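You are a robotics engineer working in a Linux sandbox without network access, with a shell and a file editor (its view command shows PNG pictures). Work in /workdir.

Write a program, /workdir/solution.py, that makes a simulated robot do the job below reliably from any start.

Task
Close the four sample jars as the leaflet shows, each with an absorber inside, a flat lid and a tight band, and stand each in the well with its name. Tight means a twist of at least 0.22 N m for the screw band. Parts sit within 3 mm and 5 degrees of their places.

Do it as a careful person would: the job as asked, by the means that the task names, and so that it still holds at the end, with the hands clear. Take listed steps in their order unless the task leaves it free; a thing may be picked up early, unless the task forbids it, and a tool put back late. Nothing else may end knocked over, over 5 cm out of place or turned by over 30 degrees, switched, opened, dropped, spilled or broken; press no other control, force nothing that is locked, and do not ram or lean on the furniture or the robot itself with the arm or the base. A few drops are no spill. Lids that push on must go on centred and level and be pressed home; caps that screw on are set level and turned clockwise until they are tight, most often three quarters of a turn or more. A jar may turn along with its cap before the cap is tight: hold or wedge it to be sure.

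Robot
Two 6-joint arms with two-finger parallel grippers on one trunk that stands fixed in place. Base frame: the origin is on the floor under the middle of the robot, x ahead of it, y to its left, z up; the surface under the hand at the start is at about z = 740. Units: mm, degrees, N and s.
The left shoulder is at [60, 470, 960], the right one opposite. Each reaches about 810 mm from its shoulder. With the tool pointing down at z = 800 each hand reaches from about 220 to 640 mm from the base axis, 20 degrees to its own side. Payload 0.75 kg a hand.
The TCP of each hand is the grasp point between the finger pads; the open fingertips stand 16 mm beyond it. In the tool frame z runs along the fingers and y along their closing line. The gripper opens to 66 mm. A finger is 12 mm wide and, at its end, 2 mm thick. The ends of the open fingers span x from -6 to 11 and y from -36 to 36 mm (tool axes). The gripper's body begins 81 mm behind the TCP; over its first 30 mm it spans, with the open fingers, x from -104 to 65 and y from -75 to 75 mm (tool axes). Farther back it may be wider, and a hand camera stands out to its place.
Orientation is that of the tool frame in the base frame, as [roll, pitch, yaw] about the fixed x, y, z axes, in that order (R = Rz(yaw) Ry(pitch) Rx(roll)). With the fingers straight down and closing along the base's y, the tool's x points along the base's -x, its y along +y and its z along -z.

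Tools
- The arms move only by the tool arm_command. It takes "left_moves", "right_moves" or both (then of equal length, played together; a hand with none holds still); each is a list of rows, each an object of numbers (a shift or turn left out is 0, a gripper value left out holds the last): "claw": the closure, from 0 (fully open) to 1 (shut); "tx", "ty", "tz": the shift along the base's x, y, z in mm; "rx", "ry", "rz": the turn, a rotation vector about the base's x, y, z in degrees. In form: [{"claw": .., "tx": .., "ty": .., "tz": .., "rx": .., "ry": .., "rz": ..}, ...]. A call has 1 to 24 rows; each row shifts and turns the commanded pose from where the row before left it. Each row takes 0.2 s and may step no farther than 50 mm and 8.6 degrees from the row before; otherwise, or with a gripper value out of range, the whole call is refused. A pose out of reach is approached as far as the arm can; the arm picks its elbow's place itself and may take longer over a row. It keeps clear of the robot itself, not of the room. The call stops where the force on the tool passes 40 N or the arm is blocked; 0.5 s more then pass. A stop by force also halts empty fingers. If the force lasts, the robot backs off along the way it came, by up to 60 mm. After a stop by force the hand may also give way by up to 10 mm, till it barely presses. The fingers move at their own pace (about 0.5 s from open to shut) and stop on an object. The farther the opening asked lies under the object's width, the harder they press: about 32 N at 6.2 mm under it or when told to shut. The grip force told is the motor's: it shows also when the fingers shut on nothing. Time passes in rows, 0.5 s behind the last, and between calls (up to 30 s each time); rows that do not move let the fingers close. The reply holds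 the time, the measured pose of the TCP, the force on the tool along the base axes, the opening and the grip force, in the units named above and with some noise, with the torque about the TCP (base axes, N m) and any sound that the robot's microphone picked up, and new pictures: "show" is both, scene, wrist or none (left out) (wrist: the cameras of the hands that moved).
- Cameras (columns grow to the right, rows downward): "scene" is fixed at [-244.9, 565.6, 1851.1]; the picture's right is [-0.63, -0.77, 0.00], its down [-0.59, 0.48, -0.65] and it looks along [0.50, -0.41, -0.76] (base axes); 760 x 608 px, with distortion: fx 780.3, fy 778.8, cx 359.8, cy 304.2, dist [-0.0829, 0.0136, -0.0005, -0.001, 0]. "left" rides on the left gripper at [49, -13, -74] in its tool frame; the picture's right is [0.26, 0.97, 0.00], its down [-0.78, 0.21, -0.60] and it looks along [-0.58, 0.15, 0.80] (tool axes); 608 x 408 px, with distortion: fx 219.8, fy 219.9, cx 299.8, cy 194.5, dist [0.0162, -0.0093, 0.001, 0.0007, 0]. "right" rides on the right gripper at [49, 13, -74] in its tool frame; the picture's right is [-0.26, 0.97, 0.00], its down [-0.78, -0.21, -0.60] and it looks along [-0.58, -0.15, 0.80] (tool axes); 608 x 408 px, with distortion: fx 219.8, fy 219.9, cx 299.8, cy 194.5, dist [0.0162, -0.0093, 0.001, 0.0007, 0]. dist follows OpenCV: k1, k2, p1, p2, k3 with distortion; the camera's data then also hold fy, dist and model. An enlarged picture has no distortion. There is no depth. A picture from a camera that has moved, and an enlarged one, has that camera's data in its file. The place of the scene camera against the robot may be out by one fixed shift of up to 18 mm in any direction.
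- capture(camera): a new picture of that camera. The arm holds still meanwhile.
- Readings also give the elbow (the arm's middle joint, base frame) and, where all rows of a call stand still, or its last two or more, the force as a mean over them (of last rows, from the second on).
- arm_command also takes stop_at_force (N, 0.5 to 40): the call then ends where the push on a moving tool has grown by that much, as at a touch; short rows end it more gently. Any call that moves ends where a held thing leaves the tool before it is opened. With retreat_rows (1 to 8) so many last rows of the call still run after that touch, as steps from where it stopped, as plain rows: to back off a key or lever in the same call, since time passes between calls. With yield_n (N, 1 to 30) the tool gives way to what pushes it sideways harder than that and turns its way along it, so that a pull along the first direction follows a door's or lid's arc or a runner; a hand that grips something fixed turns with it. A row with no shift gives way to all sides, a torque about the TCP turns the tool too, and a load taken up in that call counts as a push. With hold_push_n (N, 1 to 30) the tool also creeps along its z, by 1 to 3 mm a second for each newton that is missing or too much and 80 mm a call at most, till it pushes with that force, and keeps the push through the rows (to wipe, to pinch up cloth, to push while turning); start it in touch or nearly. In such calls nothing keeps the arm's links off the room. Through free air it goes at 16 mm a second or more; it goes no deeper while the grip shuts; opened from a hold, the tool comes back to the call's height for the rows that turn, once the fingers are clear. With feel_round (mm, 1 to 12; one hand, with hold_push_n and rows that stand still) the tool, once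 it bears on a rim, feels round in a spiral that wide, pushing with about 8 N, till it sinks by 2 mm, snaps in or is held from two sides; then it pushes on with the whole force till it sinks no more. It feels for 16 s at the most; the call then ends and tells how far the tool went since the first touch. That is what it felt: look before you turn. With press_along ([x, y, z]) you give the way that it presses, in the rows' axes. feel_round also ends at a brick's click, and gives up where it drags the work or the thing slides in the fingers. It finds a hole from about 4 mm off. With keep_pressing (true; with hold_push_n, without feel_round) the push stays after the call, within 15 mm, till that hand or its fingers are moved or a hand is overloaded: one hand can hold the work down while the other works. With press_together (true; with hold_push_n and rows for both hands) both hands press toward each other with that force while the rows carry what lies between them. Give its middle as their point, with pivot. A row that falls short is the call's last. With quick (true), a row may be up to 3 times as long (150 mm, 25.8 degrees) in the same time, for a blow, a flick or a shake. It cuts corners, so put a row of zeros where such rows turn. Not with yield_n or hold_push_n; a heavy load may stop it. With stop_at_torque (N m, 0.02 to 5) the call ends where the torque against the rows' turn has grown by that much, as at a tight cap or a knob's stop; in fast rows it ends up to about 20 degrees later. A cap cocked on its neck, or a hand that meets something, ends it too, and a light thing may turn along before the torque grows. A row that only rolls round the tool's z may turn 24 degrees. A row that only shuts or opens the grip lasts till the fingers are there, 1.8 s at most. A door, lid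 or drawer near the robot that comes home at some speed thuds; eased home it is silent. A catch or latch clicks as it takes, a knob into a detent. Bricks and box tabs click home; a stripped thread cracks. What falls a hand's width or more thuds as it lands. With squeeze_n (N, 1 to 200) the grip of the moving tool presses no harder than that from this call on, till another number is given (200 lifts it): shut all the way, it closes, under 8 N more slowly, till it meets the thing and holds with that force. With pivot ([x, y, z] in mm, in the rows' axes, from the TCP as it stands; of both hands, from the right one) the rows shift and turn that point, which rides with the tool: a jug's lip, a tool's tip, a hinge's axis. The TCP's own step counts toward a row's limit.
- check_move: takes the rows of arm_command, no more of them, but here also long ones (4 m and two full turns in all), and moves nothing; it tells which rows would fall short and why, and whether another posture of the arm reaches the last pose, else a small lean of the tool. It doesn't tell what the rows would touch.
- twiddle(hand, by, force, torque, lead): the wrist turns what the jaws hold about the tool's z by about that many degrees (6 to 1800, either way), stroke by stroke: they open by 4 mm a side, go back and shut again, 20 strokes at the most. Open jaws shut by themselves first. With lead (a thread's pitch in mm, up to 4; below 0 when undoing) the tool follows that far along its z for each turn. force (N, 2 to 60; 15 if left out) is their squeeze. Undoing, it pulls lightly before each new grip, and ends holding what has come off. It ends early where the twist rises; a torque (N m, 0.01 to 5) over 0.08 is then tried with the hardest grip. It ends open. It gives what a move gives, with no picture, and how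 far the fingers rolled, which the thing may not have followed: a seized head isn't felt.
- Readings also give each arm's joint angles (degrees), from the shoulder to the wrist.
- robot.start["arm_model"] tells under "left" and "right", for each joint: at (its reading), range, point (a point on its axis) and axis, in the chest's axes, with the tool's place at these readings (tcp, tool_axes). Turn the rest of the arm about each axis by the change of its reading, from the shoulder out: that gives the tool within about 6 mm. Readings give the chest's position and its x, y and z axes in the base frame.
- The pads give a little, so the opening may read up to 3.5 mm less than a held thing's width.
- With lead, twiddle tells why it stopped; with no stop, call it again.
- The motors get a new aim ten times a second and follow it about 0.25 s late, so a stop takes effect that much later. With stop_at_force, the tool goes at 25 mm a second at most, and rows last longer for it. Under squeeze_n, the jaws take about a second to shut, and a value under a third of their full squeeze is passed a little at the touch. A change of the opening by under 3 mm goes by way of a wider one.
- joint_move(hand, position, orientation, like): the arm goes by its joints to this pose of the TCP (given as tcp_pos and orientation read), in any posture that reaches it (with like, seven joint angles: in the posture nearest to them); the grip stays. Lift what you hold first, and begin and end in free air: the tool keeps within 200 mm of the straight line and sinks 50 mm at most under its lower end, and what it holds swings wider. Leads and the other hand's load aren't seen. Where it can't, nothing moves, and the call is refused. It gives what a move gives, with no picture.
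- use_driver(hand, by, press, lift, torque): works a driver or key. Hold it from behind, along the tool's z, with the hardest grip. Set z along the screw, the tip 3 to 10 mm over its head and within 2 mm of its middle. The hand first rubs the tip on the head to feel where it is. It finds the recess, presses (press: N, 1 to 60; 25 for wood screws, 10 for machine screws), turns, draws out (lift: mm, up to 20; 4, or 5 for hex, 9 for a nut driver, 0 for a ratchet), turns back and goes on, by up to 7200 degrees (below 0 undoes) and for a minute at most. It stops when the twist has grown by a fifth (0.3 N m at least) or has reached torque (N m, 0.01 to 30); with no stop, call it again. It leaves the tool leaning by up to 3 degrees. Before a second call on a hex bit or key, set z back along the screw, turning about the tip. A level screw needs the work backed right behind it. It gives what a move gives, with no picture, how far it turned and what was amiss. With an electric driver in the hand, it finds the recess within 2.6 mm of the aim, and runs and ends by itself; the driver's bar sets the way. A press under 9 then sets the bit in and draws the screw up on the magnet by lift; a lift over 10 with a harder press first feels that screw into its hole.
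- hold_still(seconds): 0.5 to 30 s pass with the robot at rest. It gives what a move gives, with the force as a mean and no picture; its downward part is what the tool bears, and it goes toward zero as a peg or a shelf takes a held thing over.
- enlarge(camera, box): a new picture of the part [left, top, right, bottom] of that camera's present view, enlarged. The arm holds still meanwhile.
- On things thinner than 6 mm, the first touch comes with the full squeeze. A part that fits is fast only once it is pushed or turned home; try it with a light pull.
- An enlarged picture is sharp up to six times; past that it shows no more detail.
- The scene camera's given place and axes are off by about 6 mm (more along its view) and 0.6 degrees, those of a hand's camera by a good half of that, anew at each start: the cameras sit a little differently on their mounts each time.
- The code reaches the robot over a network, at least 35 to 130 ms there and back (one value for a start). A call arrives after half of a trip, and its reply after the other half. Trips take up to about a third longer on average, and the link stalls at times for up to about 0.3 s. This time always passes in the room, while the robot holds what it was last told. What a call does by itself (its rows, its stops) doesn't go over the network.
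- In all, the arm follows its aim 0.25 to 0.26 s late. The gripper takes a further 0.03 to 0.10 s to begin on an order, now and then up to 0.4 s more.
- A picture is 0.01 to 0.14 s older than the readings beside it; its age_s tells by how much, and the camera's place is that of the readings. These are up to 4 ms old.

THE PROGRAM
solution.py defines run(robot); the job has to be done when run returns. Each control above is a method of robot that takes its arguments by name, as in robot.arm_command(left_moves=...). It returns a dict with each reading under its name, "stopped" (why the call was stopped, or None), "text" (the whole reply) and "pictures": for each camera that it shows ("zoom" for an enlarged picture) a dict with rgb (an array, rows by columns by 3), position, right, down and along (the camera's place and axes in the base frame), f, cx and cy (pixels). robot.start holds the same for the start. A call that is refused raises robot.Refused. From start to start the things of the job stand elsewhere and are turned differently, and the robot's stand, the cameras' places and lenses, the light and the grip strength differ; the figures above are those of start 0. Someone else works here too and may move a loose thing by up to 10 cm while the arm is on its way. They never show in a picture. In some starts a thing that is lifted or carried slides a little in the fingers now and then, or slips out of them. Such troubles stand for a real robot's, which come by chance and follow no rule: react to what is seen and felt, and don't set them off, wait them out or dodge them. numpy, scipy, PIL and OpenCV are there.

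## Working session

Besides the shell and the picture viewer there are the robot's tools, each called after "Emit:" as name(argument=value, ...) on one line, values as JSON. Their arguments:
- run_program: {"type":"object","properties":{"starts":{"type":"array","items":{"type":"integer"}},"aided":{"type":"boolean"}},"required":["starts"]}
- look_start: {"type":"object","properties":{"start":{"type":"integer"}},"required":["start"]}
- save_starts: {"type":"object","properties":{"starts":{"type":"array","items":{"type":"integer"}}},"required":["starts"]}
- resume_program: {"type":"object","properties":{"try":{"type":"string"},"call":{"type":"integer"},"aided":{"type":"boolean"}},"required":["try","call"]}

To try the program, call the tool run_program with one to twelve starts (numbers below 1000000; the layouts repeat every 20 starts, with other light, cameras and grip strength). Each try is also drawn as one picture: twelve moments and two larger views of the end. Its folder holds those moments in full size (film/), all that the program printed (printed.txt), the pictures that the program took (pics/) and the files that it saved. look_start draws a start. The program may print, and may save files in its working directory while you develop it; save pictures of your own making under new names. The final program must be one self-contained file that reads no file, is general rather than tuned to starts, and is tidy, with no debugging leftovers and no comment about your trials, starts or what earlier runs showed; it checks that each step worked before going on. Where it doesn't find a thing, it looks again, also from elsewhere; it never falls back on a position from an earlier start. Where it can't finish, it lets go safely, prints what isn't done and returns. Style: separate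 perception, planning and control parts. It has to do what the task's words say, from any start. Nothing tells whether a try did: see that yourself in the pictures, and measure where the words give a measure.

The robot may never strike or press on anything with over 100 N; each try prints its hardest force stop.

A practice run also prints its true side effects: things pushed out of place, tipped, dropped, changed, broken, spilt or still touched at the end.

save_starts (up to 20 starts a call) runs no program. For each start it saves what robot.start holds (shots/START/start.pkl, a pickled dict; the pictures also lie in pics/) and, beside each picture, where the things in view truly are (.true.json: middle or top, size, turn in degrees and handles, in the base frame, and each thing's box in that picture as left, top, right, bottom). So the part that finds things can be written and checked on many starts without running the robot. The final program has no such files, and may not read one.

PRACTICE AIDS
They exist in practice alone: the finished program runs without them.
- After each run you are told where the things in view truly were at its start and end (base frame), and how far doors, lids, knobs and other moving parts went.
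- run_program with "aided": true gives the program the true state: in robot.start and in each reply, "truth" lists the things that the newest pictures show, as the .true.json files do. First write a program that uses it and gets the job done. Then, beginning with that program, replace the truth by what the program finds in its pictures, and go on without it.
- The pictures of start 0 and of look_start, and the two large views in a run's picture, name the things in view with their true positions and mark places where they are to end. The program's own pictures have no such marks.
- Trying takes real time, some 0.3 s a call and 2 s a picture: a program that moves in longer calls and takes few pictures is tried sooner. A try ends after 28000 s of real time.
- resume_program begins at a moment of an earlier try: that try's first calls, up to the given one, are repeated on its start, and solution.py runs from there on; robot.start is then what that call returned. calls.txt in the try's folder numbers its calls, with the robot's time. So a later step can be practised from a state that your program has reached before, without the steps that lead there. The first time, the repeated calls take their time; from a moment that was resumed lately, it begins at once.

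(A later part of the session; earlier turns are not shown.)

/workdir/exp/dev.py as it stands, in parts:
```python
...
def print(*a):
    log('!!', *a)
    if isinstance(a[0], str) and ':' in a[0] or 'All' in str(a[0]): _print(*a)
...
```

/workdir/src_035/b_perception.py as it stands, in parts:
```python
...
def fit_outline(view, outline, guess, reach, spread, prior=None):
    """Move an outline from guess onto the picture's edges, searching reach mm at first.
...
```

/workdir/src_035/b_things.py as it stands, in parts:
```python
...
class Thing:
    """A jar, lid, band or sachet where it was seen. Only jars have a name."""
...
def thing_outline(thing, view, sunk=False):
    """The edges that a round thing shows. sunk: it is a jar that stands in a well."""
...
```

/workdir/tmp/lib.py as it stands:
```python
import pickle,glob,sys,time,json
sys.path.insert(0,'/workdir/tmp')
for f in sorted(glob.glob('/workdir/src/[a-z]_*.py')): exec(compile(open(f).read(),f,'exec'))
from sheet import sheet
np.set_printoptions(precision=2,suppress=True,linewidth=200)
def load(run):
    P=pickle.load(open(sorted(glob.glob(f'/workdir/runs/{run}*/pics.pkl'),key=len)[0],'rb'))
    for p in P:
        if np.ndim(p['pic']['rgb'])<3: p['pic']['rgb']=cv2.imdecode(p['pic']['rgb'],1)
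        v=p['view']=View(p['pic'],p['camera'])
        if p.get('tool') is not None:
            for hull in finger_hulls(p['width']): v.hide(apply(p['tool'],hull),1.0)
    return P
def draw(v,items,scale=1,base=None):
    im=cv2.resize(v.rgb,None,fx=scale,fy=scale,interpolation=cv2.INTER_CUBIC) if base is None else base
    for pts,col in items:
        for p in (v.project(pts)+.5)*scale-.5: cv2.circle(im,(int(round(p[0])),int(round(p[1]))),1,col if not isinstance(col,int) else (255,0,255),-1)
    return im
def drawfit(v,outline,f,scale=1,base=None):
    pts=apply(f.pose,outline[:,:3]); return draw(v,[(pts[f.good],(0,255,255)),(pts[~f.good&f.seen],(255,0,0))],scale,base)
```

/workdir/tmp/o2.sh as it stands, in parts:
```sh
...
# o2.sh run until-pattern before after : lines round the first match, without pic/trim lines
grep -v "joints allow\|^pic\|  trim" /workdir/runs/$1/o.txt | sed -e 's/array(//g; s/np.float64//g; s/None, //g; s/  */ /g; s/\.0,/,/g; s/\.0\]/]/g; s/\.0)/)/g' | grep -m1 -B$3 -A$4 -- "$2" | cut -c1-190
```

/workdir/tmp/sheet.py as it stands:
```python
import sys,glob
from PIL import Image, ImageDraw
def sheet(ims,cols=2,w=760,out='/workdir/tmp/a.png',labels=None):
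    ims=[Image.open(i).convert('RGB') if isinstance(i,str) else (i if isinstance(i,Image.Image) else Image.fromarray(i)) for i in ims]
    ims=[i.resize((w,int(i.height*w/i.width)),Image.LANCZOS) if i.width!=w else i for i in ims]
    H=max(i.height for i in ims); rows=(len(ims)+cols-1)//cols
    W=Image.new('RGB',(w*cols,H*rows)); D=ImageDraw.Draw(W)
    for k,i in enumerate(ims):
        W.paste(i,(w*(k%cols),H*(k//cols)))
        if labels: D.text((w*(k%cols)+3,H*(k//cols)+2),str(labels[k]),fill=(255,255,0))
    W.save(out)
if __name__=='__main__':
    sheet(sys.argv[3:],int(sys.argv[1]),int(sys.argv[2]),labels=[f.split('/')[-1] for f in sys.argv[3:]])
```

Emit:
run_program(starts=[111,114,117,118], aided=true)

```text
start 111: the program ran to its end; ended at 1432 s after 747 calls; force stops 0; side effects: none; picture: runs/039_start111/film.png
truly, at the start (base frame, mm): jar holder middle [422.0, 33.0, 753.0], turned 111.0 degrees; tomato jar middle [661.0, 365.0, 777.0], turned 79.0 degrees; small absorber sachet middle [605.0, 410.0, 760.0], turned -94.0 degrees; flat lid middle [495.0, -189.0, 766.0], turned -96.0 degrees; spinach jar middle [442.0, 356.0, 784.0], turned -43.0 degrees; small absorber sachet middle [601.0, 354.0, 760.0], turned -94.0 degrees; flat lid middle [584.0, -198.0, 766.0], turned -96.0 degrees; pumpkin jar middle [403.0, 259.0, 784.0], turned 73.0 degrees; small absorber sachet middle [597.0, 298.0, 760.0], turned -94.0 degrees; flat lid middle [575.0, -287.0, 766.0], turned -96.0 degrees; beet jar middle [599.0, 481.0, 769.0], turned -133.0 degrees; small absorber sachet middle [593.0, 242.0, 760.0], turned -94.0 degrees; flat lid middle [566.0, -375.0, 766.0], turned -96.0 degrees; screw band middle [368.0, -142.0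, 757.0], turned 100.0 degrees; screw band middle [424.0, -276.0, 762.0], turned 108.0 degrees; screw band middle [314.0, -281.0, 747.0], turned 20.0 degrees
truly, at the end (base frame, mm): jar holder middle [418.0, 38.0, 753.0], turned 110.0 degrees; tomato jar middle [353.0, 64.0, 779.0], turned 97.0 degrees; small absorber sachet middle [605.0, 410.0, 760.0], turned -94.0 degrees; flat lid middle [495.0, -189.0, 766.0], turned -96.0 degrees; spinach jar middle [442.0, 356.0, 784.0], turned -43.0 degrees; small absorber sachet middle [601.0, 354.0, 760.0], turned -94.0 degrees; flat lid middle [584.0, -198.0, 766.0], turned -96.0 degrees; pumpkin jar middle [468.0, 8.0, 779.0], turned 57.0 degrees; small absorber sachet middle [597.0, 298.0, 760.0], turned -94.0 degrees; flat lid middle [575.0, -287.0, 766.0], turned -96.0 degrees; beet jar middle [599.0, 481.0, 769.0], turned -133.0 degrees; small absorber sachet middle [593.0, 242.0, 760.0], turned -94.0 degrees; flat lid middle [566.0, -375.0, 766.0], turned -96.0 degrees; screw band middle [368.0, -142.0, 757.0], turned 100.0 degrees; screw band middle [424.0, -276.0, 762.0], turned 108.0 degrees; screw band middle [314.0, -281.0, 747.0], turned 20.0 degrees
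Setback: the holder is not yet in reach.
Setback: the jar is not in the fingers as it should be.
Setback: the jar is not in the fingers as it should be.
Setback: the jar is not in the fingers as it should be.
Setback: the jar is not in the fingers as it should be.
Setback: no jar is to be had.
Setback: no jar is to be had.
Setback: the jar is not in the fingers as it should be.
Setback: the jar is not in the fingers as it should be.
Setback: the jar is not in the fingers as it should be.
Setback: no jar is to be had.
Setback: the jar is not in the fingers as it should be.
Setback: the jar is not in the fingers as it should be.
Setback: the jar is not in the fingers as it should be.
Setback: no sachet is to be had.
Setback: the jar is not in the fingers as it should be.
Setback: the jar is not in the fingers as it should be.
Setback: the jar is not in the fingers as it should be.
Not done: the tomato jar is not in its well; the beet jar is not in its well; the spinach jar is not in its well; the pumpkin jar has no absorber.

start 114: the program ran to its end; ended at 1975 s after 1190 calls; force stops 0; side effects: none; picture: runs/039_start114/film.png
truly, at the start (base frame, mm): jar holder middle [497.0, 82.0, 753.0], turned -97.0 degrees; tomato jar middle [505.0, 357.0, 784.0], turned 2.0 degrees; small absorber sachet middle [605.0, 429.0, 760.0], turned -88.0 degrees; flat lid middle [449.0, -164.0, 766.0], turned -74.0 degrees; spinach jar middle [501.0, 431.0, 784.0], turned 8.0 degrees; small absorber sachet middle [607.0, 373.0, 760.0], turned -88.0 degrees; flat lid middle [535.0, -139.0, 766.0], turned -74.0 degrees; pumpkin jar middle [341.0, 119.0, 769.0], turned 88.0 degrees; small absorber sachet middle [609.0, 317.0, 760.0], turned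 -88.0 degrees; flat lid middle [559.0, -225.0, 766.0], turned -74.0 degrees; beet jar middle [410.0, 423.0, 784.0], turned 40.0 degrees; small absorber sachet middle [611.0, 261.0, 760.0], turned -88.0 degrees; flat lid middle [583.0, -311.0, 766.0], turned -74.0 degrees; screw band middle [353.0, -388.0, 756.0], turned 32.0 degrees; screw band middle [329.0, -18.0, 747.0], turned 133.0 degrees; screw band middle [337.0, -289.0, 759.0], turned -23.0 degrees
truly, at the end (base frame, mm): jar holder middle [489.0, 75.0, 753.0], turned -98.0 degrees; tomato jar middle [546.0, 114.0, 779.0], turned -49.0 degrees; flat lid middle [446.0, 35.0, 807.0], turned -86.0 degrees; spinach jar middle [533.0, 22.0, 779.0], turned -19.0 degrees; flat lid middle [545.0, 114.0, 807.0], turned -137.0 degrees; pumpkin jar middle [459.0, 125.0, 779.0], turned 71.0 degrees; flat lid middle [459.0, 125.0, 807.0], turned -105.0 degrees; beet jar middle [446.0, 35.0, 779.0], turned -42.0 degrees; flat lid middle [532.0, 23.0, 807.0], turned -112.0 degrees; screw band middle [446.0, 35.0, 805.0], turned -82.0 degrees; screw band middle [546.0, 114.0, 805.0], turned -41.0 degrees; screw band middle [459.0, 125.0, 805.0], turned -141.0 degrees; screw band middle [521.0, -41.0, 761.0], turned -61.0 degrees; jar board middle [508.0, 341.0, 747.0], turned -88.0 degrees; lid board middle [473.0, -249.0, 752.0], turned -74.0 degrees
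Setback: the jar is no longer where it was.
Setback: the jar is no longer where it was.
Setback: the holder is not yet in reach.
Setback: the spinach jar is not ready for its band.
Setback: the spinach jar is not ready for its band.
Setback: the spinach jar is not ready for its band.
Setback: the spinach jar is not ready for its band.
Not done: the spinach jar has no band.

start 117: the program ran to its end; ended at 1256 s after 629 calls; force stops 0; side effects: none; picture: runs/039_start117/film.png
truly, at the start (base frame, mm): jar holder middle [509.0, 33.0, 753.0], turned -87.0 degrees; tomato jar middle [542.0, 318.0, 784.0], turned 126.0 degrees; small absorber sachet middle [621.0, 456.0, 760.0], turned -90.0 degrees; flat lid middle [450.0, -136.0, 766.0], turned -85.0 degrees; spinach jar middle [678.0, 423.0, 777.0], turned -81.0 degrees; small absorber sachet middle [621.0, 400.0, 760.0], turned -90.0 degrees; flat lid middle [539.0, -128.0, 766.0], turned -85.0 degrees; pumpkin jar middle [468.0, 447.0, 784.0], turned 91.0 degrees; small absorber sachet middle [622.0, 344.0, 760.0], turned -90.0 degrees; flat lid middle [547.0, -216.0, 766.0], turned -85.0 degrees; beet jar middle [323.0, 129.0, 769.0], turned 12.0 degrees; small absorber sachet middle [622.0, 288.0, 760.0], turned -90.0 degrees; flat lid middle [555.0, -305.0, 766.0], turned -85.0 degrees; screw band middle [323.0, 27.0, 747.0], turned 26.0 degrees; screw band middle [329.0, -275.0, 762.0], turned -156.0 degrees; screw band middle [339.0, -94.0, 760.0], turned -51.0 degrees
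truly, at the end (base frame, mm): jar holder middle [509.0, 55.0, 753.0], turned -87.0 degrees; tomato jar middle [542.0, 318.0, 784.0], turned 126.0 degrees; small absorber sachet middle [621.0, 456.0, 760.0], turned -90.0 degrees; flat lid middle [450.0, -136.0, 766.0], turned -85.0 degrees; spinach jar middle [500.0, 68.0, 795.0], turned -137.0 degrees; small absorber sachet middle [621.0, 400.0, 760.0], turned -90.0 degrees; flat lid middle [539.0, -128.0, 766.0], turned -85.0 degrees; pumpkin jar middle [468.0, 447.0, 784.0], turned 91.0 degrees; small absorber sachet middle [622.0, 344.0, 760.0], turned -90.0 degrees; flat lid middle [547.0, -216.0, 766.0], turned -85.0 degrees; beet jar middle [460.0, 300.0, 784.0], turned 42.0 degrees; small absorber sachet middle [622.0, 288.0, 760.0], turned -90.0 degrees; flat lid middle [555.0, -305.0, 766.0], turned -85.0 degrees; screw band middle [370.0, -194.0, 762.0], turned 10.0 degrees; screw band middle [329.0, -275.0, 762.0], turned -156.0 degrees; screw band middle [339.0, -94.0, 760.0], turned -51.0 degrees
Setback: the jar is not in the fingers as it should be.
Setback: the jar is not in the fingers as it should be.
Setback: the jar is not in the fingers as it should be.
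Setback: the jar is not in the fingers as it should be.
Setback: no jar is to be had.
Setback: no jar is to be had.
Setback: the jar is not in the fingers as it should be.
Setback: the jar is not in the fingers as it should be.
Setback: the jar is not in the fingers as it should be.
Setback: no jar is to be had.
Setback: the jar is not in the fingers as it should be.
Setback: the jar is not in the fingers as it should be.
Setback: the jar is not in the fingers as it should be.
Setback: no jar is to be had.
Setback: no way to push the holder.
Setback: the jar is not in the fingers as it should be.
Setback: the jar is not in the fingers as it should be.
Setback: the jar is not in the fingers as it should be.
Setback: no way to push the holder.
Setback: the jar is not in the fingers as it should be.
Setback: the jar is not in the fingers as it should be.
Setback: the jar is not in the fingers as it should be.
Setback: no way to push the holder.
Setback: the jar is not in the fingers as it should be.
Setback: the jar is not in the fingers as it should be.
Setback: the jar is not in the fingers as it should be.
Setback: no way to push the holder.
Setback: the jar is not in the fingers as it should be.
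Setback: the jar is not in the fingers as it should be.
Setback: the jar is not in the fingers as it should be.
Not done: the spinach jar is not in its well; the beet jar is not in its well; the tomato jar is not in its well; the pumpkin jar is not in its well; the holder is not back in its place.

start 118: the program ran to its end; ended at 2258 s after 1318 calls; force stops 0; side effects: none; picture: runs/039_start118/film.png
truly, at the start (base frame, mm): jar holder middle [496.0, 18.0, 753.0], turned 8.0 degrees; tomato jar middle [485.0, 498.0, 769.0], turned 47.0 degrees; small absorber sachet middle [493.0, 421.0, 760.0], turned -77.0 degrees; flat lid middle [432.0, -203.0, 766.0], turned -100.0 degrees; spinach jar middle [314.0, 148.0, 777.0], turned -130.0 degrees; small absorber sachet middle [506.0, 367.0, 760.0], turned -77.0 degrees; flat lid middle [519.0, -218.0, 766.0], turned -100.0 degrees; pumpkin jar middle [334.0, -10.0, 769.0], turned -99.0 degrees; small absorber sachet middle [518.0, 312.0, 760.0], turned -77.0 degrees; flat lid middle [504.0, -306.0, 766.0], turned -100.0 degrees; beet jar middle [395.0, 361.0, 784.0], turned -52.0 degrees; small absorber sachet middle [530.0, 258.0, 760.0], turned -77.0 degrees; flat lid middle [488.0, -394.0, 766.0], turned -100.0 degrees; screw band middle [345.0, -157.0, 762.0], turned 34.0 degrees; screw band middle [299.0, -268.0, 762.0], turned 153.0 degrees; screw band middle [289.0, -382.0, 762.0], turned 171.0 degrees
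truly, at the end (base frame, mm): jar holder middle [493.0, 61.0, 753.0], turned 8.0 degrees; tomato jar middle [439.0, 105.0, 779.0], turned -51.0 degrees; flat lid middle [430.0, 250.0, 814.0], turned -34.0 degrees; spinach jar middle [530.0, 119.0, 779.0], turned -101.0 degrees; flat lid middle [530.0, 119.0, 807.0], turned -140.0 degrees; pumpkin jar middle [451.0, 18.0, 779.0], turned -47.0 degrees; flat lid middle [438.0, 105.0, 807.0], turned -67.0 degrees; beet jar middle [430.0, 257.0, 784.0], turned -12.0 degrees; flat lid middle [451.0, 18.0, 807.0], turned -54.0 degrees; screw band middle [530.0, 119.0, 805.0], turned -141.0 degrees; screw band middle [439.0, 105.0, 805.0], turned 51.0 degrees; screw band middle [452.0, 45.0, 795.0], turned -12.0 degrees; screw band middle [397.0, -274.0, 785.0], turned 107.0 degrees; jar board middle [414.0, 318.0, 747.0], turned -77.0 degrees; lid board middle [416.0, -290.0, 752.0], turned -100.0 degrees
Setback: the jar is no longer where it was.
Setback: the beet jar is not ready for its lid.
Setback: the left arm stopped: stopped in row 12 (left hand): the held thing left the tool; the commanded pose is now the measured one.
Setback: the beet jar is not ready for its lid.
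Setback: the beet jar is not ready for its lid.
Setback: the beet jar is not ready for its lid.
Setback: the fingers missed the band.
Setback: no band is to be had.
Setback: the holder is not where it was.
Setback: the holder is not where it was.
Setback: the holder is not where it was.
Setback: the holder is not where it was.
Not done: the beet jar has no level lid; the pumpkin jar has no band; the holder is not back in its place.
```

```bash
cd /workdir; cat tmp/o2.sh; cl() { sed 's/np.float64//g; s/array//g' | cut -c1-200; }; echo 111; grep -v "trim" runs/039_start111/o.txt | awk '/===== fetch_holder/{p=1} p' | head -90 | cl
```

```text
#!/bin/bash
# o2.sh run until-pattern before after : lines round the first match, without pic/trim lines
grep -v "joints allow\|^pic\|  trim" /workdir/runs/$1/o.txt | sed -e 's/array(//g; s/np.float64//g; s/None, //g; s/  */ /g; s/\.0,/,/g; s/\.0\]/]/g; s/\.0)/)/g' | grep -m1 -B$3 -A$4 -- "$2" | cut -c1-190
111
===== fetch_holder [] call 55 real 99 cpu 23
pic 24 t=128 call=58 fetch_holder/look_at_holder
  holder (([416.9,  31.2, 766.1]), 111.0, 437, (0.9)) TRUE ([422.0, 33.0, 753.0], 111.0, 0)
pic 25 t=131 call=60 fetch_holder
  holder (([416.3,  30.7, 766. ]), 110.9, 469, (0.88)) TRUE ([422.0, 33.0, 753.0], 111.0, 0)
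  refit ('band', None, ([351.4,  54.7, 761.3]), 'tilt', 10.0, 'q', 0.74) moved [0.2 0.4 0.2] TRUE ([368.0, -142.0, 757.0], 100.0, 22)
  refit ('band', None, ([431.3,  86.9, 765.7]), 'tilt', 15.3, 'q', 0.64) moved [ 2.4 -0.4  1.4] TRUE ([368.0, -142.0, 757.0], 100.0, 22)
  refit ('band', None, ([463.2,   2. , 764.4]), 'tilt', 15.2, 'q', 0.65) moved [ 0.1 -0.2  0.2] TRUE ([368.0, -142.0, 757.0], 100.0, 22)
  refit ('band', None, ([383.7, -29.5, 762.1]), 'tilt', 14.8, 'q', 0.63) moved [ 1.2 -2.1 -0.6] TRUE ([368.0, -142.0, 757.0], 100.0, 22)
  refit None moved None TRUE ([368.0, -142.0, 757.0], 100.0, 22)
  refit None moved None TRUE ([368.0, -142.0, 757.0], 100.0, 22)
pic 26 t=134 call=62 fetch_holder/look_at_holder
  holder (([416.7,  31.2, 766. ]), 111.0, 433, (0.89)) TRUE ([422.0, 33.0, 753.0], 111.0, 0)
  grip 52.0 -> 51.9 at [399.76  50.92 935.06] lean 8 F [ 1.8 -3.5  6. ] q [51. 33. 66. -2. 72. -2.]
pic 27 t=139 call=66 fetch_holder/glance
  holder (([416.7,  31. , 766.5]), 111.1, 333, (0.94)) TRUE ([422.0, 33.0, 753.0], 111.0, 0)
  grip 0.0 -> 29.5 at [393.59  68.93 772.38] lean 0 F [ 5.  -6.2  0.5] q [ 51.  47.  72.  -2.  60. -20.]
  grip 50.0 -> 49.9 at [378.42 105.8  774.1 ] lean 0 F [  8.4 -10.3  -6.9] q [ 49.  41.  86.  -2.  53. -23.]
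pic 28 t=155 call=76 fetch_holder/look_at_holder
  holder (([399.5,  66.5, 766.1]), 110.1, 434, (0.92)) TRUE ([405.0, 68.0, 753.0], 110.0, 0)
!! Setback: the holder is not yet in reach.
  grip 50.0 -> 49.9 at [398.21  69.57 934.46] lean 0 F [-11.   13.2  -2.8] q [50. 37. 59. -2. 83. -2.]
pic 29 t=160 call=80 fetch_holder/look_at_holder
  holder (([399.5,  66.7, 766. ]), 110.1, 431, (0.91)) TRUE ([405.0, 68.0, 753.0], 110.0, 0)
pic 30 t=162 call=82 fetch_holder
  holder (([399. ,  66.3, 766. ]), 110.0, 478, (0.91)) TRUE ([405.0, 68.0, 753.0], 110.0, 0)
  refit ('band', None, ([334.2,  91.6, 763.8]), 'tilt', 8.2, 'q', 0.73) moved [0.2 0.1 0.3] TRUE ([368.0, -142.0, 757.0], 100.0, 22)
  refit ('band', None, ([417.1, 121. , 762.7]), 'tilt', 12.8, 'q', 0.64) moved [ 6.4  0.9 -1. ] TRUE ([368.0, -142.0, 757.0], 100.0, 22)
  refit ('band', None, ([446.7,  37.2, 762.8]), 'tilt', 15.8, 'q', 0.64) moved [ 1.7 -0.1 -0.1] TRUE ([368.0, -142.0, 757.0], 100.0, 22)
  refit ('band', None, ([365.5,   5.6, 761.5]), 'tilt', 21.1, 'q', 0.61) moved [ 4.  -3.4 -0.3] TRUE ([368.0, -142.0, 757.0], 100.0, 22)
  refit None moved None TRUE ([368.0, -142.0, 757.0], 100.0, 22)
  refit None moved None TRUE ([368.0, -142.0, 757.0], 100.0, 22)
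pic 31 t=166 call=84 fetch_holder/look_at_holder
  holder (([399.3,  66.5, 766. ]), 110.1, 433, (0.91)) TRUE ([405.0, 68.0, 753.0], 110.0, 0)
  grip 52.0 -> 51.7 at [399.71  69.97 933.74] lean 0 F [-14.5  16.7  -4.5] q [50. 37. 59. -2. 83. -2.]
pic 32 t=171 call=88 fetch_holder/glance
  holder (([399.2,  66.3, 766.4]), 110.1, 339, (0.94)) TRUE ([405.0, 68.0, 753.0], 110.0, 0)
  grip 0.0 -> 29.7 at [378.28 103.09 774.13] lean 1 F [ 5.8 -6.5  4.2] q [ 50.  40.  86.  -2.  52. -23.]
  grip 50.0 -> 49.8 at [376.17 106.19 774.13] lean 0 F [-7.8  9.3  3.1] q [ 49.  41.  85.  -2.  54. -23.]
pic 33 t=188 call=99 fetch_holder/look_at_holder
  holder (([397.7,  68.8, 766.2]), 109.8, 436, (0.92)) TRUE ([403.0, 71.0, 753.0], 110.0, 0)
Traceback (most recent call last):
  File "solution.py", line 2202, in _a
    try: open(f'state_{_LAST["n"]}.z', 'wb').write(zlib.compress(pickle.dumps(_flat(self)), 1))
                                                                 ~~~~~~~~~~~~^^^^^^^^^^^^^
_pickle.PicklingError: Can't pickle <class '<run_path>.View'>: import of module '<run_path>' failed

===== <lambda> [] call 99 real 144 cpu 28
pic 34 t=190 call=101 look_at_holder
  holder (([397.7,  68.8, 766.1]), 109.8, 433, (0.91)) TRUE ([403.0, 71.0, 753.0], 110.0, 0)
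Traceback (most recent call last):
  File "solution.py", line 2202, in _a
    try: open(f'state_{_LAST["n"]}.z', 'wb').write(zlib.compress(pickle.dumps(_flat(self)), 1))
                                                                 ~~~~~~~~~~~~^^^^^^^^^^^^^
_pickle.PicklingError: Can't pickle <class '<run_path>.View'>: import of module '<run_path>' failed

===== stand_jar ['pumpkin'] call 101 real 146 cpu 28
pic 35 t=192 call=103 stand_jar/choose/inspect
  near ('jar', 'pumpkin', ([399.1, 257. , 789.6]), 'tilt', 0.1, 'q', 0.98) TRUE ([403.0, 259.0, 784.0], 73.0, 0)
  grip 66.0 -> 65.5 at [399.96 256.42 840.7 ] lean 8 F [0.3 1.2 5.1] q [ 33.  17. 113.  -2.  41.   1.]
pic 36 t=197 call=107 stand_jar/pick
  refit ('jar', 'pumpkin', ([399. , 257. , 789.5]), 'tilt', 0.2, 'q', 0.94) moved [-0.1  0.1 -0. ] TRUE ([403.0, 259.0, 784.0], 73.0, 0)
  grip 0.0 -> 54.6 at [400.34 256.   801.11] lean 10 F [ 3.4 -2.3 -0.4] q [ 33.  21. 116.  -3.  32.   1.]
pic 37 t=216 call=118 stand_jar/bring_over/check_hold
  refit ('jar', 'pumpkin', ([447.2,  35.8, 818. ]), 'tilt', 1.2, 'q', 0.95) moved [-0.2 -0.  -0.2] TRUE ([452.0, 38.0, 813.0], 58.0, 0)
  held ('jar', 'pumpkin', ([447.2,  35.8, 818. ]), 'tilt', 1.2, 'q', 0.95) in tool [ 3.72 -0.15 11.33] w 54.6
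pic 38 t=218 call=120 stand_jar/insert/check_hold
  refit ('jar', 'pumpkin', ([448.3,  36.4, 810.3]), 'tilt', 1.0, 'q', 0.95) moved [0.4 0.1 0.2] TRUE ([453.0, 39.0, 805.0], 58.0, 1)
  held ('jar', 'pumpkin', ([448.3,  36.4, 810.3]), 'tilt', 1.0, 'q', 0.95) in tool [ 3.45  0.21 11.16] w 54.6
pic 39 t=218 call=121 stand_jar/insert/glance
  holder (([398. ,  69.3, 766.7]), 109.8, 180, (0.97)) TRUE ([403.0, 71.0, 753.0], 110.0, 0)
  sink False [-0.22 -0.39  4.3 ]
   text 138 the left tool went since the first touch: [-2.9, 3.3, -6.3] | stopped in row 4 (left hand): it sank and bears again, or is held from two sides; the commanded pose is now the measured one
  FEEL [446.18  39.59 803.42]
pic 40 t=263 call=142 stand_jar/insert/check_hold
  refit ('jar', 'pumpkin', ([448.6,  39. , 803.2]), 'tilt', 5.3, 'q', 0.69) moved [ 1.8 -1.3 -0.8] TRUE ([451.0, 42.0, 799.0], 57.0, 11)
  refit ('jar', 'pumpkin', ([445.3,  41.1, 804.7]), 'tilt', 11.7, 'q', 0.98) moved [-0.  0.  0.] TRUE ([451.0, 42.0, 799.0], 57.0, 11)
  held ('jar', 'pumpkin', ([445.3,  41.1, 804.7]), 'tilt', 11.7, 'q', 0.98) in tool [ 5.01 -0.26 10.15] w 54.6
pic 41 t=263 call=143 stand_jar/insert/glance
  holder (([396.2,  71.1, 766.7]), 110.0, 180, (0.96)) TRUE ([401.0, 73.0, 753.0], 110.0, 0)
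  sink True [-0.23 -0.7  -0.37]
pic 42 t=288 call=159 stand_jar/insert/check_hold
  refit ('jar', 'pumpkin', ([444.7,  42.6, 804.9]), 'tilt', 1.4, 'q', 0.98) moved [-0.  -0.1 -0.2] TRUE ([450.0, 45.0, 799.0], 58.0, 2)
  held ('jar', 'pumpkin', ([444.7,  42.6, 804.9]), 'tilt', 1.4, 'q', 0.98) in tool [ 4.96 -0.32 10.37] w 54.6
pic 43 t=288 call=160 stand_jar/insert/glance
  holder (([395.2,  71.6, 766.6]), 110.0, 170, (0.93)) TRUE ([400.0, 73.0, 753.0], 110.0, 0)
  sink True [-0.62  1.16  0.03]
  RELEASE left jar [445.06, 41.08, 785.39] tilt 1.8 TRUE ([450.0, 43.0, 780.0], 57.0, 2) None None
  grip 63.6 -> 63.5 at [448.01  38.95 789.1 ] lean 2 F [-5.7  6.   1.1] q [48. 62. 40. -2. 79.  1.]
pic 44 t=311 call=174 stand_jar/examine/look_in
```

```bash
cd /workdir; cl() { sed 's/np.float64//g; s/array//g' | cut -c1-230; }; for s in 114 118; do echo $s; grep -E "=====|NUDGE|INJECT|RELEASE right|RELEASE left (lid|band)|!!" runs/039_start$s/o.txt | awk '/===== add_lid/{p=1} p' | cl; done
```

```text
114
===== add_lid ['tomato'] call 441 real 510 cpu 43
  INJECT [-0.1  3.   0. ]
  RELEASE right lid [447.91, 123.37, 820.21] tilt 0.7 TRUE ([451.0, 126.0, 816.0], -119.0, 0) ([452.0, 124.0, 779.0], -31.0, 0) [-1.0, 2.0, 37.0]
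===== add_lid ['pumpkin'] call 474 real 545 cpu 45
  INJECT [-5.   -0.07  0.  ]
  RELEASE right lid [356.23, 131.26, 814.8] tilt 0.4 TRUE ([360.0, 133.0, 811.0], -93.0, 0) ([365.0, 133.0, 779.0], 88.0, 0) [-5.0, 0.0, 32.0]
===== add_lid ['spinach'] call 515 real 584 cpu 48
  INJECT [-6.21 -3.24  0.  ]
  RELEASE right lid [431.79, 26.73, 817.36] tilt 0.4 TRUE ([436.0, 29.0, 815.0], -44.0, 0) ([443.0, 33.0, 779.0], -7.0, 0) [-7.0, -4.0, 36.0]
===== add_lid ['beet'] call 551 real 617 cpu 50
  INJECT [-0.91  3.89  0.  ]
  RELEASE right lid [346.72, 44.15, 818.81] tilt 0.3 TRUE ([351.0, 45.0, 816.0], -59.0, 0) ([353.0, 43.0, 779.0], -16.0, 0) [-2.0, 2.0, 37.0]
===== <lambda> [] call 589 real 653 cpu 52
===== square_lid ['spinach'] call 592 real 657 cpu 52
  NUDGE True ('lid', None, ([435.3,  27.4, 810.9]), 'tilt', 7.1, 'q', 0.92) off [-4.1 -2.6  1.5] TRUE (([438.0, 31.0, 809.0], -43.0, 7), ([443.0, 33.0, 779.0], -7.0, 0)) -> ([439.0, 31.0, 809.0], -47.0, 5) ([442.0, 33.0, 779.0], -
  NUDGE True ('lid', None, ([435.8,  27. , 810.4]), 'tilt', 6.0, 'q', 0.96) off [-3.  -3.3  1.1] TRUE (([439.0, 31.0, 809.0], -47.0, 5), ([442.0, 33.0, 779.0], -13.0, 0)) -> ([438.0, 31.0, 809.0], -50.0, 8) ([442.0, 34.0, 779.0], 
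  NUDGE True ('lid', None, ([434.8,  27.5, 810.3]), 'tilt', 7.9, 'q', 0.93) off [-3.9 -3.   1.5] TRUE (([438.0, 31.0, 809.0], -50.0, 8), ([442.0, 34.0, 779.0], -12.0, 0)) -> ([438.0, 31.0, 809.0], -50.0, 7) ([443.0, 33.0, 779.0], 
  RELEASE left lid [438.32, 29.6, 813.99] tilt 0.4 TRUE ([442.0, 34.0, 813.0], -110.0, 0) ([442.0, 32.0, 779.0], -16.0, 0) [0.0, 2.0, 34.0]
  NUDGE True ('lid', None, ([438.4,  29.3, 808.7]), 'tilt', 0.2, 'q', 0.97) off [ 0.5 -0.2 -0.3] TRUE (([442.0, 33.0, 807.0], -110.0, 0), ([442.0, 32.0, 779.0], -16.0, 0)) -> ([442.0, 32.0, 807.0], -110.0, 0) ([442.0, 32.0, 779.0]
===== square_lid ['tomato'] call 725 real 782 cpu 57
  NUDGE True ('lid', None, ([448.4, 119.9, 808.4]), 'tilt', 0.2, 'q', 0.99) off [ 0.   0.6 -0.4] TRUE (([452.0, 123.0, 807.0], -118.0, 0), ([452.0, 124.0, 779.0], -31.0, 0)) -> ([452.0, 124.0, 807.0], -119.0, 0) ([452.0, 124.0, 77
===== square_lid ['beet'] call 748 real 802 cpu 57
  NUDGE True ('lid', None, ([347. ,  41.5, 809.1]), 'tilt', 0.1, 'q', 1.0) off [-1.7  2.4 -0.3] TRUE (([351.0, 45.0, 809.0], -59.0, 5), ([353.0, 43.0, 779.0], -16.0, 0)) -> ([354.0, 42.0, 807.0], -60.0, 0) ([354.0, 42.0, 779.0], -
===== square_lid ['pumpkin'] call 772 real 822 cpu 58
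  NUDGE True ('lid', None, ([357.7, 129.9, 809.8]), 'tilt', 5.7, 'q', 0.99) off [-2.7  0.6  0.5] TRUE (([361.0, 133.0, 809.0], -93.0, 5), ([365.0, 133.0, 779.0], 88.0, 0)) -> ([365.0, 134.0, 807.0], -93.0, 0) ([365.0, 133.0, 779.0
===== <lambda> [] call 797 real 843 cpu 59
===== add_band ['tomato'] call 800 real 847 cpu 59
  INJECT [0.44 1.95 0.  ]
  RELEASE right band [448.79, 123.42, 824.67] tilt 0.4 TRUE ([452.0, 126.0, 817.0], -17.0, 0) ([452.0, 124.0, 807.0], -119.0, 0) [0.0, 2.0, 10.0]
===== add_band ['pumpkin'] call 838 real 883 cpu 61
  INJECT [2.84 0.96 0.  ]
  RELEASE right band [363.9, 133.42, 826.1] tilt 0.4 TRUE ([367.0, 135.0, 818.0], -123.0, 0) ([365.0, 134.0, 807.0], -93.0, 0) [2.0, 1.0, 11.0]
===== add_band ['spinach'] call 870 real 917 cpu 65
  INJECT [ 1.75 -4.15  0.  ]
  RELEASE right band [439.11, 25.78, 827.26] tilt 0.2 TRUE ([451.0, 126.0, 813.0], -17.0, 9) ([442.0, 32.0, 807.0], -110.0, 0) [9.0, 94.0, 6.0]
!! Setback: the spinach jar is not ready for its band.
!! Setback: the spinach jar is not ready for its band.
!! Setback: the spinach jar is not ready for its band.
!! Setback: the spinach jar is not ready for its band.
===== add_band ['beet'] call 953 real 1048 cpu 109
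  INJECT [1.49 2.   0.  ]
  RELEASE right band [350.26, 41.65, 826.89] tilt 0.3 TRUE ([355.0, 44.0, 819.0], -49.0, 1) ([354.0, 42.0, 807.0], -60.0, 0) [1.0, 2.0, 12.0]
===== <lambda> [] call 985 real 1085 cpu 112
===== tighten ['tomato'] call 988 real 1090 cpu 112
  NUDGE True ('band', None, ([447.7, 123.4, 819.6]), 'tilt', 9.3, 'q', 1.0) off [-1.1  2.3  2.9] TRUE (([451.0, 126.0, 813.0], -17.0, 9), ([452.0, 124.0, 779.0], -31.0, 0)) -> ([452.0, 124.0, 809.0], -17.0, 0) ([452.0, 124.0, 779.
===== tighten ['beet'] call 1063 real 1180 cpu 114
===== tighten ['pumpkin'] call 1111 real 1245 cpu 114
===== return_holder [] call 1160 real 1313 cpu 115
===== rest ['left'] call 1188 real 1373 cpu 135
===== rest ['right'] call 1189 real 1376 cpu 135
!! Not done: the spinach jar has no band.
118
===== add_lid ['spinach'] call 420 real 503 cpu 49
  INJECT [1.35 2.68 0.  ]
  RELEASE right lid [410.79, 131.88, 814.83] tilt 0.7 TRUE ([410.0, 133.0, 812.0], -129.0, 3) ([409.0, 130.0, 779.0], -85.0, 0) [1.0, 3.0, 33.0]
===== add_lid ['tomato'] call 454 real 544 cpu 52
  INJECT [-0.15 -5.    0.  ]
  RELEASE right lid [318.07, 110.29, 817.36] tilt 0.7 TRUE ([318.0, 111.0, 815.0], -100.0, 1) ([318.0, 116.0, 779.0], -12.0, 0) [0.0, -5.0, 36.0]
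===== add_lid ['beet'] call 498 real 586 cpu 55
  INJECT [-6.59 -2.36  0.  ]
  RELEASE right lid [415.62, 39.41, 816.28] tilt 0.7 TRUE ([415.0, 40.0, 814.0], -115.0, 0) ([422.0, 42.0, 779.0], -97.0, 0) [-7.0, -2.0, 35.0]
===== add_lid ['pumpkin'] call 532 real 618 cpu 57
  INJECT [2.08 3.42 0.  ]
  RELEASE right lid [334.35, 31.04, 816.34] tilt 0.1 TRUE ([334.0, 31.0, 814.0], -55.0, 0) ([332.0, 28.0, 779.0], -47.0, 0) [2.0, 3.0, 35.0]
===== <lambda> [] call 564 real 646 cpu 58
===== square_lid ['beet'] call 567 real 649 cpu 58
  NUDGE True ('lid', None, ([417.5,  39.1, 810.4]), 'tilt', 8.2, 'q', 0.92) off [-4.7 -2.9  1.3] TRUE (([417.0, 40.0, 809.0], -112.0, 8), ([422.0, 42.0, 779.0], -97.0, 0)) -> ([420.0, 40.0, 809.0], -115.0, 5) ([423.0, 43.0, 779.0]
  NUDGE True ('lid', None, ([420.5,  40. , 810. ]), 'tilt', 6.4, 'q', 0.95) off [-1.8 -2.   0.9] TRUE (([420.0, 40.0, 809.0], -115.0, 5), ([423.0, 43.0, 779.0], -97.0, 0)) -> ([419.0, 41.0, 809.0], -117.0, 5) ([421.0, 43.0, 779.0]
  NUDGE True ('lid', None, ([420. ,  40. , 810.2]), 'tilt', 6.0, 'q', 0.97) off [-2.2 -2.3  0.8] TRUE (([419.0, 41.0, 809.0], -117.0, 5), ([421.0, 43.0, 779.0], -100.0, 0)) -> ([419.0, 40.0, 809.0], -120.0, 6) ([422.0, 43.0, 779.0
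!! Setback: the beet jar is not ready for its lid.
!! Setback: the left arm stopped: stopped in row 12 (left hand): the held thing left the tool; the commanded pose is now the measured one.
!! Setback: the beet jar is not ready for its lid.
!! Setback: the beet jar is not ready for its lid.
!! Setback: the beet jar is not ready for its lid.
===== square_lid ['pumpkin'] call 718 real 826 cpu 81
  NUDGE True ('lid', None, ([333. ,  27.2, 808.2]), 'tilt', 0.1, 'q', 1.0) off [ 0.8 -0.3 -1.6] TRUE (([332.0, 27.0, 807.0], -55.0, 0), ([332.0, 28.0, 779.0], -47.0, 0)) -> ([331.0, 29.0, 807.0], -53.0, 0) ([332.0, 28.0, 779.0], -
===== square_lid ['spinach'] call 743 real 847 cpu 81
  NUDGE True ('lid', None, ([410.6, 132. , 809.9]), 'tilt', 0.2, 'q', 1.0) off [1.9 3.1 0.5] TRUE (([410.0, 132.0, 809.0], -129.0, 4), ([409.0, 130.0, 779.0], -85.0, 0)) -> ([409.0, 130.0, 807.0], -129.0, 0) ([409.0, 130.0, 779.0]
===== square_lid ['tomato'] call 771 real 869 cpu 82
  NUDGE True ('lid', None, ([318.4, 110.5, 810.9]), 'tilt', 8.7, 'q', 1.0) off [ 0.7 -5.6  1.3] TRUE (([318.0, 110.0, 809.0], -98.0, 7), ([318.0, 116.0, 779.0], -12.0, 0)) -> ([318.0, 113.0, 809.0], -100.0, 5) ([319.0, 117.0, 779.
  NUDGE True ('lid', None, ([318.7, 113.3, 810.4]), 'tilt', 7.4, 'q', 0.99) off [ 1.1 -2.6  0.9] TRUE (([318.0, 113.0, 809.0], -100.0, 5), ([319.0, 117.0, 779.0], -13.0, 0)) -> ([314.0, 113.0, 809.0], -102.0, 7) ([318.0, 116.0, 77
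  NUDGE True ('lid', None, ([314.8, 113.3, 810. ]), 'tilt', 7.5, 'q', 1.0) off [-2.7 -2.5  0.4] TRUE (([314.0, 113.0, 809.0], -102.0, 7), ([318.0, 116.0, 779.0], -13.0, 0)) -> ([316.0, 113.0, 809.0], -101.0, 7) ([319.0, 116.0, 779
  RELEASE left lid [319.72, 115.5, 814.57] tilt 0.5 TRUE ([319.0, 116.0, 813.0], -26.0, 1) ([320.0, 116.0, 779.0], -12.0, 0) [-1.0, 0.0, 34.0]
  NUDGE True ('lid', None, ([319.7, 115.6, 808.5]), 'tilt', 0.1, 'q', 1.0) off [-0.3  0.1 -1.4] TRUE (([319.0, 116.0, 807.0], -26.0, 0), ([320.0, 116.0, 779.0], -12.0, 0)) -> ([320.0, 115.0, 807.0], -25.0, 0) ([319.0, 115.0, 779.0
===== <lambda> [] call 897 real 980 cpu 86
===== add_band ['spinach'] call 900 real 984 cpu 86
  INJECT [-1.91 -0.59  0.  ]
  RELEASE right band [405.81, 126.32, 821.91] tilt 13.2 TRUE ([406.0, 128.0, 817.0], -117.0, 17) ([409.0, 131.0, 807.0], -115.0, 0) [-3.0, -3.0, 10.0]
===== add_band ['tomato'] call 958 real 1080 cpu 90
!! Setback: the fingers missed the band.
  INJECT [-1.74 -2.45  0.  ]
  RELEASE right band [319.01, 112.49, 824.7] tilt 0.5 TRUE ([318.0, 113.0, 818.0], 95.0, 0) ([320.0, 115.0, 807.0], -25.0, 0) [-2.0, -2.0, 11.0]
===== add_band ['pumpkin'] call 1025 real 1154 cpu 98
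  INJECT [-0.63  4.46  0.  ]
  RELEASE right band [330.42, 33.25, 826.59] tilt 0.5 TRUE ([331.0, 34.0, 819.0], -40.0, 0) ([331.0, 29.0, 807.0], -53.0, 0) [0.0, 5.0, 12.0]
!! Setback: no band is to be had.
===== <lambda> [] call 1123 real 1316 cpu 155
===== tighten ['spinach'] call 1126 real 1319 cpu 155
===== tighten ['tomato'] call 1177 real 1381 cpu 156
===== return_holder [] call 1251 real 1467 cpu 157
!! Setback: the holder is not where it was.
!! Setback: the holder is not where it was.
!! Setback: the holder is not where it was.
!! Setback: the holder is not where it was.
===== rest ['left'] call 1316 real 1579 cpu 194
===== rest ['right'] call 1317 real 1580 cpu 194
!! Not done: the beet jar has no level lid; the pumpkin jar has no band; the holder is not back in its place.
```

```bash
cd /workdir; cl() { grep -v "^Traceback\|^  File\|^    try\|~~~~\|_pickle\|^$\|  trim" | sed 's/np.float64//g; s/array//g; s/  */ /g' | cut -c1-200; }; echo 111; cat runs/039_start111/o.txt | cl | grep -m1 -B42 -A14 "not in the fingers"; echo 117; cat runs/039_start117/o.txt | cl | grep -m1 -B22 -A14 "not in the fingers"
```

```text
111
pic 38 t=218 call=120 stand_jar/insert/check_hold
 refit ('jar', 'pumpkin', ([448.3, 36.4, 810.3]), 'tilt', 1.0, 'q', 0.95) moved [0.4 0.1 0.2] TRUE ([453.0, 39.0, 805.0], 58.0, 1)
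 held ('jar', 'pumpkin', ([448.3, 36.4, 810.3]), 'tilt', 1.0, 'q', 0.95) in tool [ 3.45 0.21 11.16] w 54.6
pic 39 t=218 call=121 stand_jar/insert/glance
 holder (([398. , 69.3, 766.7]), 109.8, 180, (0.97)) TRUE ([403.0, 71.0, 753.0], 110.0, 0)
 sink False [-0.22 -0.39 4.3 ]
 text 138 the left tool went since the first touch: [-2.9, 3.3, -6.3] | stopped in row 4 (left hand): it sank and bears again, or is held from two sides; the commanded pose is now the measured one
 FEEL [446.18 39.59 803.42]
pic 40 t=263 call=142 stand_jar/insert/check_hold
 refit ('jar', 'pumpkin', ([448.6, 39. , 803.2]), 'tilt', 5.3, 'q', 0.69) moved [ 1.8 -1.3 -0.8] TRUE ([451.0, 42.0, 799.0], 57.0, 11)
 refit ('jar', 'pumpkin', ([445.3, 41.1, 804.7]), 'tilt', 11.7, 'q', 0.98) moved [-0. 0. 0.] TRUE ([451.0, 42.0, 799.0], 57.0, 11)
 held ('jar', 'pumpkin', ([445.3, 41.1, 804.7]), 'tilt', 11.7, 'q', 0.98) in tool [ 5.01 -0.26 10.15] w 54.6
pic 41 t=263 call=143 stand_jar/insert/glance
 holder (([396.2, 71.1, 766.7]), 110.0, 180, (0.96)) TRUE ([401.0, 73.0, 753.0], 110.0, 0)
 sink True [-0.23 -0.7 -0.37]
pic 42 t=288 call=159 stand_jar/insert/check_hold
 refit ('jar', 'pumpkin', ([444.7, 42.6, 804.9]), 'tilt', 1.4, 'q', 0.98) moved [-0. -0.1 -0.2] TRUE ([450.0, 45.0, 799.0], 58.0, 2)
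 held ('jar', 'pumpkin', ([444.7, 42.6, 804.9]), 'tilt', 1.4, 'q', 0.98) in tool [ 4.96 -0.32 10.37] w 54.6
pic 43 t=288 call=160 stand_jar/insert/glance
 holder (([395.2, 71.6, 766.6]), 110.0, 170, (0.93)) TRUE ([400.0, 73.0, 753.0], 110.0, 0)
 sink True [-0.62 1.16 0.03]
 RELEASE left jar [445.06, 41.08, 785.39] tilt 1.8 TRUE ([450.0, 43.0, 780.0], 57.0, 2) None None
 grip 63.6 -> 63.5 at [448.01 38.95 789.1 ] lean 2 F [-5.7 6. 1.1] q [48. 62. 40. -2. 79. 1.]
pic 44 t=311 call=174 stand_jar/examine/look_in
pic 45 t=311 call=175 stand_jar/examine/glance
 holder (([395. , 72.6, 766.7]), 110.2, 150, (0.86)) TRUE ([400.0, 74.0, 753.0], 111.0, 0)
 seated ('jar', 'pumpkin', ([444.9, 42. , 785. ]), 'tilt', 0.0, 'q', 0.92) TRUE ([450.0, 44.0, 779.0], 57.0, 0)
===== stand_jar ['tomato'] call 175 real 235 cpu 31
pic 46 t=315 call=177 stand_jar/choose/inspect
 refit ('jar', 'tomato', ([660.9, 363. , 780.6]), 'tilt', 23.5, 'q', 0.85) moved [ 0.4 -0.3 1.1] TRUE ([661.0, 365.0, 777.0], 79.0, 22)
 refit None moved None TRUE ([661.0, 365.0, 777.0], 79.0, 22)
 near ('jar', 'tomato', ([660.9, 363. , 780.6]), 'tilt', 23.5, 'q', 0.85) TRUE ([661.0, 365.0, 777.0], 79.0, 22)
pic 47 t=319 call=180 stand_jar/pick
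 refit ('jar', 'tomato', ([659.4, 363.2, 780.9]), 'tilt', 20.9, 'q', 0.87) moved [-1.4 0.1 0.3] TRUE ([661.0, 365.0, 777.0], 79.0, 22)
 grip 0.0 -> 54.3 at [660.33 362.68 794.35] lean 16 F [ 8. -3.1 0.1] q [12. 54. 57. -9. 53. 13.]
pic 48 t=338 call=190 stand_jar/bring_over/check_hold
 refit ('jar', 'tomato', ([366.2, 8.4, 817.3]), 'tilt', 0.8, 'q', 0.65) moved [ 3.9 -0.5 0.1] TRUE ([366.0, 11.0, 812.0], 79.0, 1)
 refit ('jar', 'tomato', ([360.9, 9.3, 801.6]), 'tilt', 3.0, 'q', 0.66) moved [ 0. -0. -0.] TRUE ([366.0, 11.0, 812.0], 79.0, 1)
 held ('jar', 'tomato', ([360.9, 9.3, 801.6]), 'tilt', 3.0, 'q', 0.66) in tool [14.97 0.19 24.35] w 54.3
pic 49 t=340 call=192 stand_jar/bring_over/check_hold
 refit None moved None TRUE ([367.0, 12.0, 827.0], 79.0, 2)
 refit None moved None TRUE ([367.0, 12.0, 827.0], 79.0, 2)
!! Setback: the jar is not in the fingers as it should be.
pic 50 t=356 call=198 recover/put_aside/bring_over/check_hold
 refit None moved None TRUE ([441.0, 249.0, 821.0], -41.0, 1)
 refit None moved None TRUE ([441.0, 249.0, 821.0], -41.0, 1)
!! Setback: the jar is not in the fingers as it should be.
pic 51 t=364 call=203 recover/put_aside/bring_over/check_hold
 refit None moved None TRUE ([441.0, 247.0, 822.0], -41.0, 2)
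 refit None moved None TRUE ([441.0, 247.0, 822.0], -41.0, 2)
!! Setback: the jar is not in the fingers as it should be.
pic 52 t=373 call=208 recover/put_aside/bring_over/check_hold
 refit None moved None TRUE ([441.0, 246.0, 822.0], -41.0, 2)
 refit None moved None TRUE ([441.0, 246.0, 822.0], -41.0, 2)
!! Setback: the jar is not in the fingers as it should be.
pic 53 t=382 call=212 stand_jar/choose/survey
pic 54 t=385 call=214 stand_jar/choose/survey
117
 grip 50.0 -> 49.9 at [327.22 76.44 774.44] lean 10 F [ 7.5 -11.9 -7.1] q [ 61. 37. 93. -13. 43. 70.]
pic 34 t=252 call=131 fetch_holder/look_at_holder
 holder (([362.1, 80.8, 765.5]), -85.7, 439, (0.97)) TRUE ([366.0, 75.0, 753.0], -86.0, 0)
===== <lambda> [] call 131 real 180 cpu 28
pic 35 t=254 call=133 look_at_holder
 holder (([362.3, 80.8, 765.8]), -85.7, 437, (0.96)) TRUE ([366.0, 75.0, 753.0], -86.0, 0)
===== stand_jar ['spinach'] call 133 real 181 cpu 28
pic 36 t=258 call=135 stand_jar/choose/inspect
 refit ('jar', 'spinach', ([673.4, 435.4, 778.9]), 'tilt', 23.3, 'q', 0.85) moved [-0.5 0.1 -0.6] TRUE ([678.0, 423.0, 777.0], -81.0, 24)
 refit ('jar', 'spinach', ([673.5, 435.5, 778.8]), 'tilt', 23.3, 'q', 0.82) moved [4.6 0.1 2.9] TRUE ([678.0, 423.0, 777.0], -81.0, 24)
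 near ('jar', 'spinach', ([673.4, 435.4, 778.9]), 'tilt', 23.3, 'q', 0.85) TRUE ([678.0, 423.0, 777.0], -81.0, 24)
 grip 66.0 -> 65.7 at [690.69 436.61 827.64] lean 17 F [7.4 0.2 3.4] q [ 5. 55. 47. -2. 58. 1.]
pic 37 t=264 call=139 stand_jar/pick
 refit ('jar', 'spinach', ([672.3, 435.3, 780.2]), 'tilt', 24.3, 'q', 0.88) moved [-1.1 -0.1 1.3] TRUE ([678.0, 423.0, 777.0], -81.0, 24)
 grip 0.0 -> 54.6 at [674.51 434.62 792.67] lean 17 F [12. -1. 0.6] q [ 5. 54. 57. -1. 50. 1.]
pic 38 t=291 call=152 stand_jar/bring_over/check_hold
 refit ('jar', 'spinach', ([418. , 37.6, 816.1]), 'tilt', 0.5, 'q', 0.63) moved [ 0.2 -0.6 0.4] TRUE ([418.0, 31.0, 811.0], -50.0, 1)
 refit ('jar', 'spinach', ([417.1, 36.8, 799.7]), 'tilt', 0.6, 'q', 0.67) moved [ 0. 0. -0.] TRUE ([418.0, 31.0, 811.0], -50.0, 1)
 held ('jar', 'spinach', ([417.1, 36.8, 799.7]), 'tilt', 0.6, 'q', 0.67) in tool [17.13 -0.59 22.58] w 54.6
pic 39 t=294 call=154 stand_jar/insert/check_hold
 refit None moved None TRUE ([418.0, 34.0, 819.0], -51.0, 1)
 refit None moved None TRUE ([418.0, 34.0, 819.0], -51.0, 1)
!! Setback: the jar is not in the fingers as it should be.
pic 40 t=304 call=159 recover/put_aside/bring_over/check_hold
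 refit None moved None TRUE ([521.0, 187.0, 809.0], -21.0, 1)
 refit None moved None TRUE ([521.0, 187.0, 809.0], -21.0, 1)
!! Setback: the jar is not in the fingers as it should be.
pic 41 t=312 call=164 recover/put_aside/bring_over/check_hold
 refit None moved None TRUE ([519.0, 187.0, 806.0], -20.0, 0)
 refit None moved None TRUE ([519.0, 187.0, 806.0], -20.0, 0)
!! Setback: the jar is not in the fingers as it should be.
pic 42 t=321 call=169 recover/put_aside/bring_over/check_hold
 refit None moved None TRUE ([521.0, 188.0, 808.0], -20.0, 1)
 refit None moved None TRUE ([521.0, 188.0, 808.0], -20.0, 1)
!! Setback: the jar is not in the fingers as it should be.
pic 43 t=331 call=174 stand_jar/topmost/examine/look_in
pic 44 t=331 call=175 stand_jar/topmost/examine/glance
```

```bash
cd /workdir/tmp; cat > t41.py <<'EOF'
from lib import *
ims=[]
for run,idx in (('039_start111',(47,48,49)),('039_start117',(37,38,39))):
    P=load(run)
    for i in idx:
        p=P[i]; v=p['view']
        if p['held']:
            h=Thing(p['held'][0],p['tool']@P[idx[1]]['held'][1],p['held'][2])
            o=thing_outline(h,v); f=fit_outline(v,o,h.pose,1.5,[3,3,3,3,3,.01],h.pose); print(run,i,f.count,f.seen.sum(),len(f.seen))
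            ims.append(drawfit(v,o,f))
        else: ims.append(v.rgb)
sheet(ims,3,600)
EOF
python t41.py
```

```text
039_start111 48 131 214 260
039_start111 49 123 190 260
039_start117 38 144 236 281
039_start117 39 137 207 280
```

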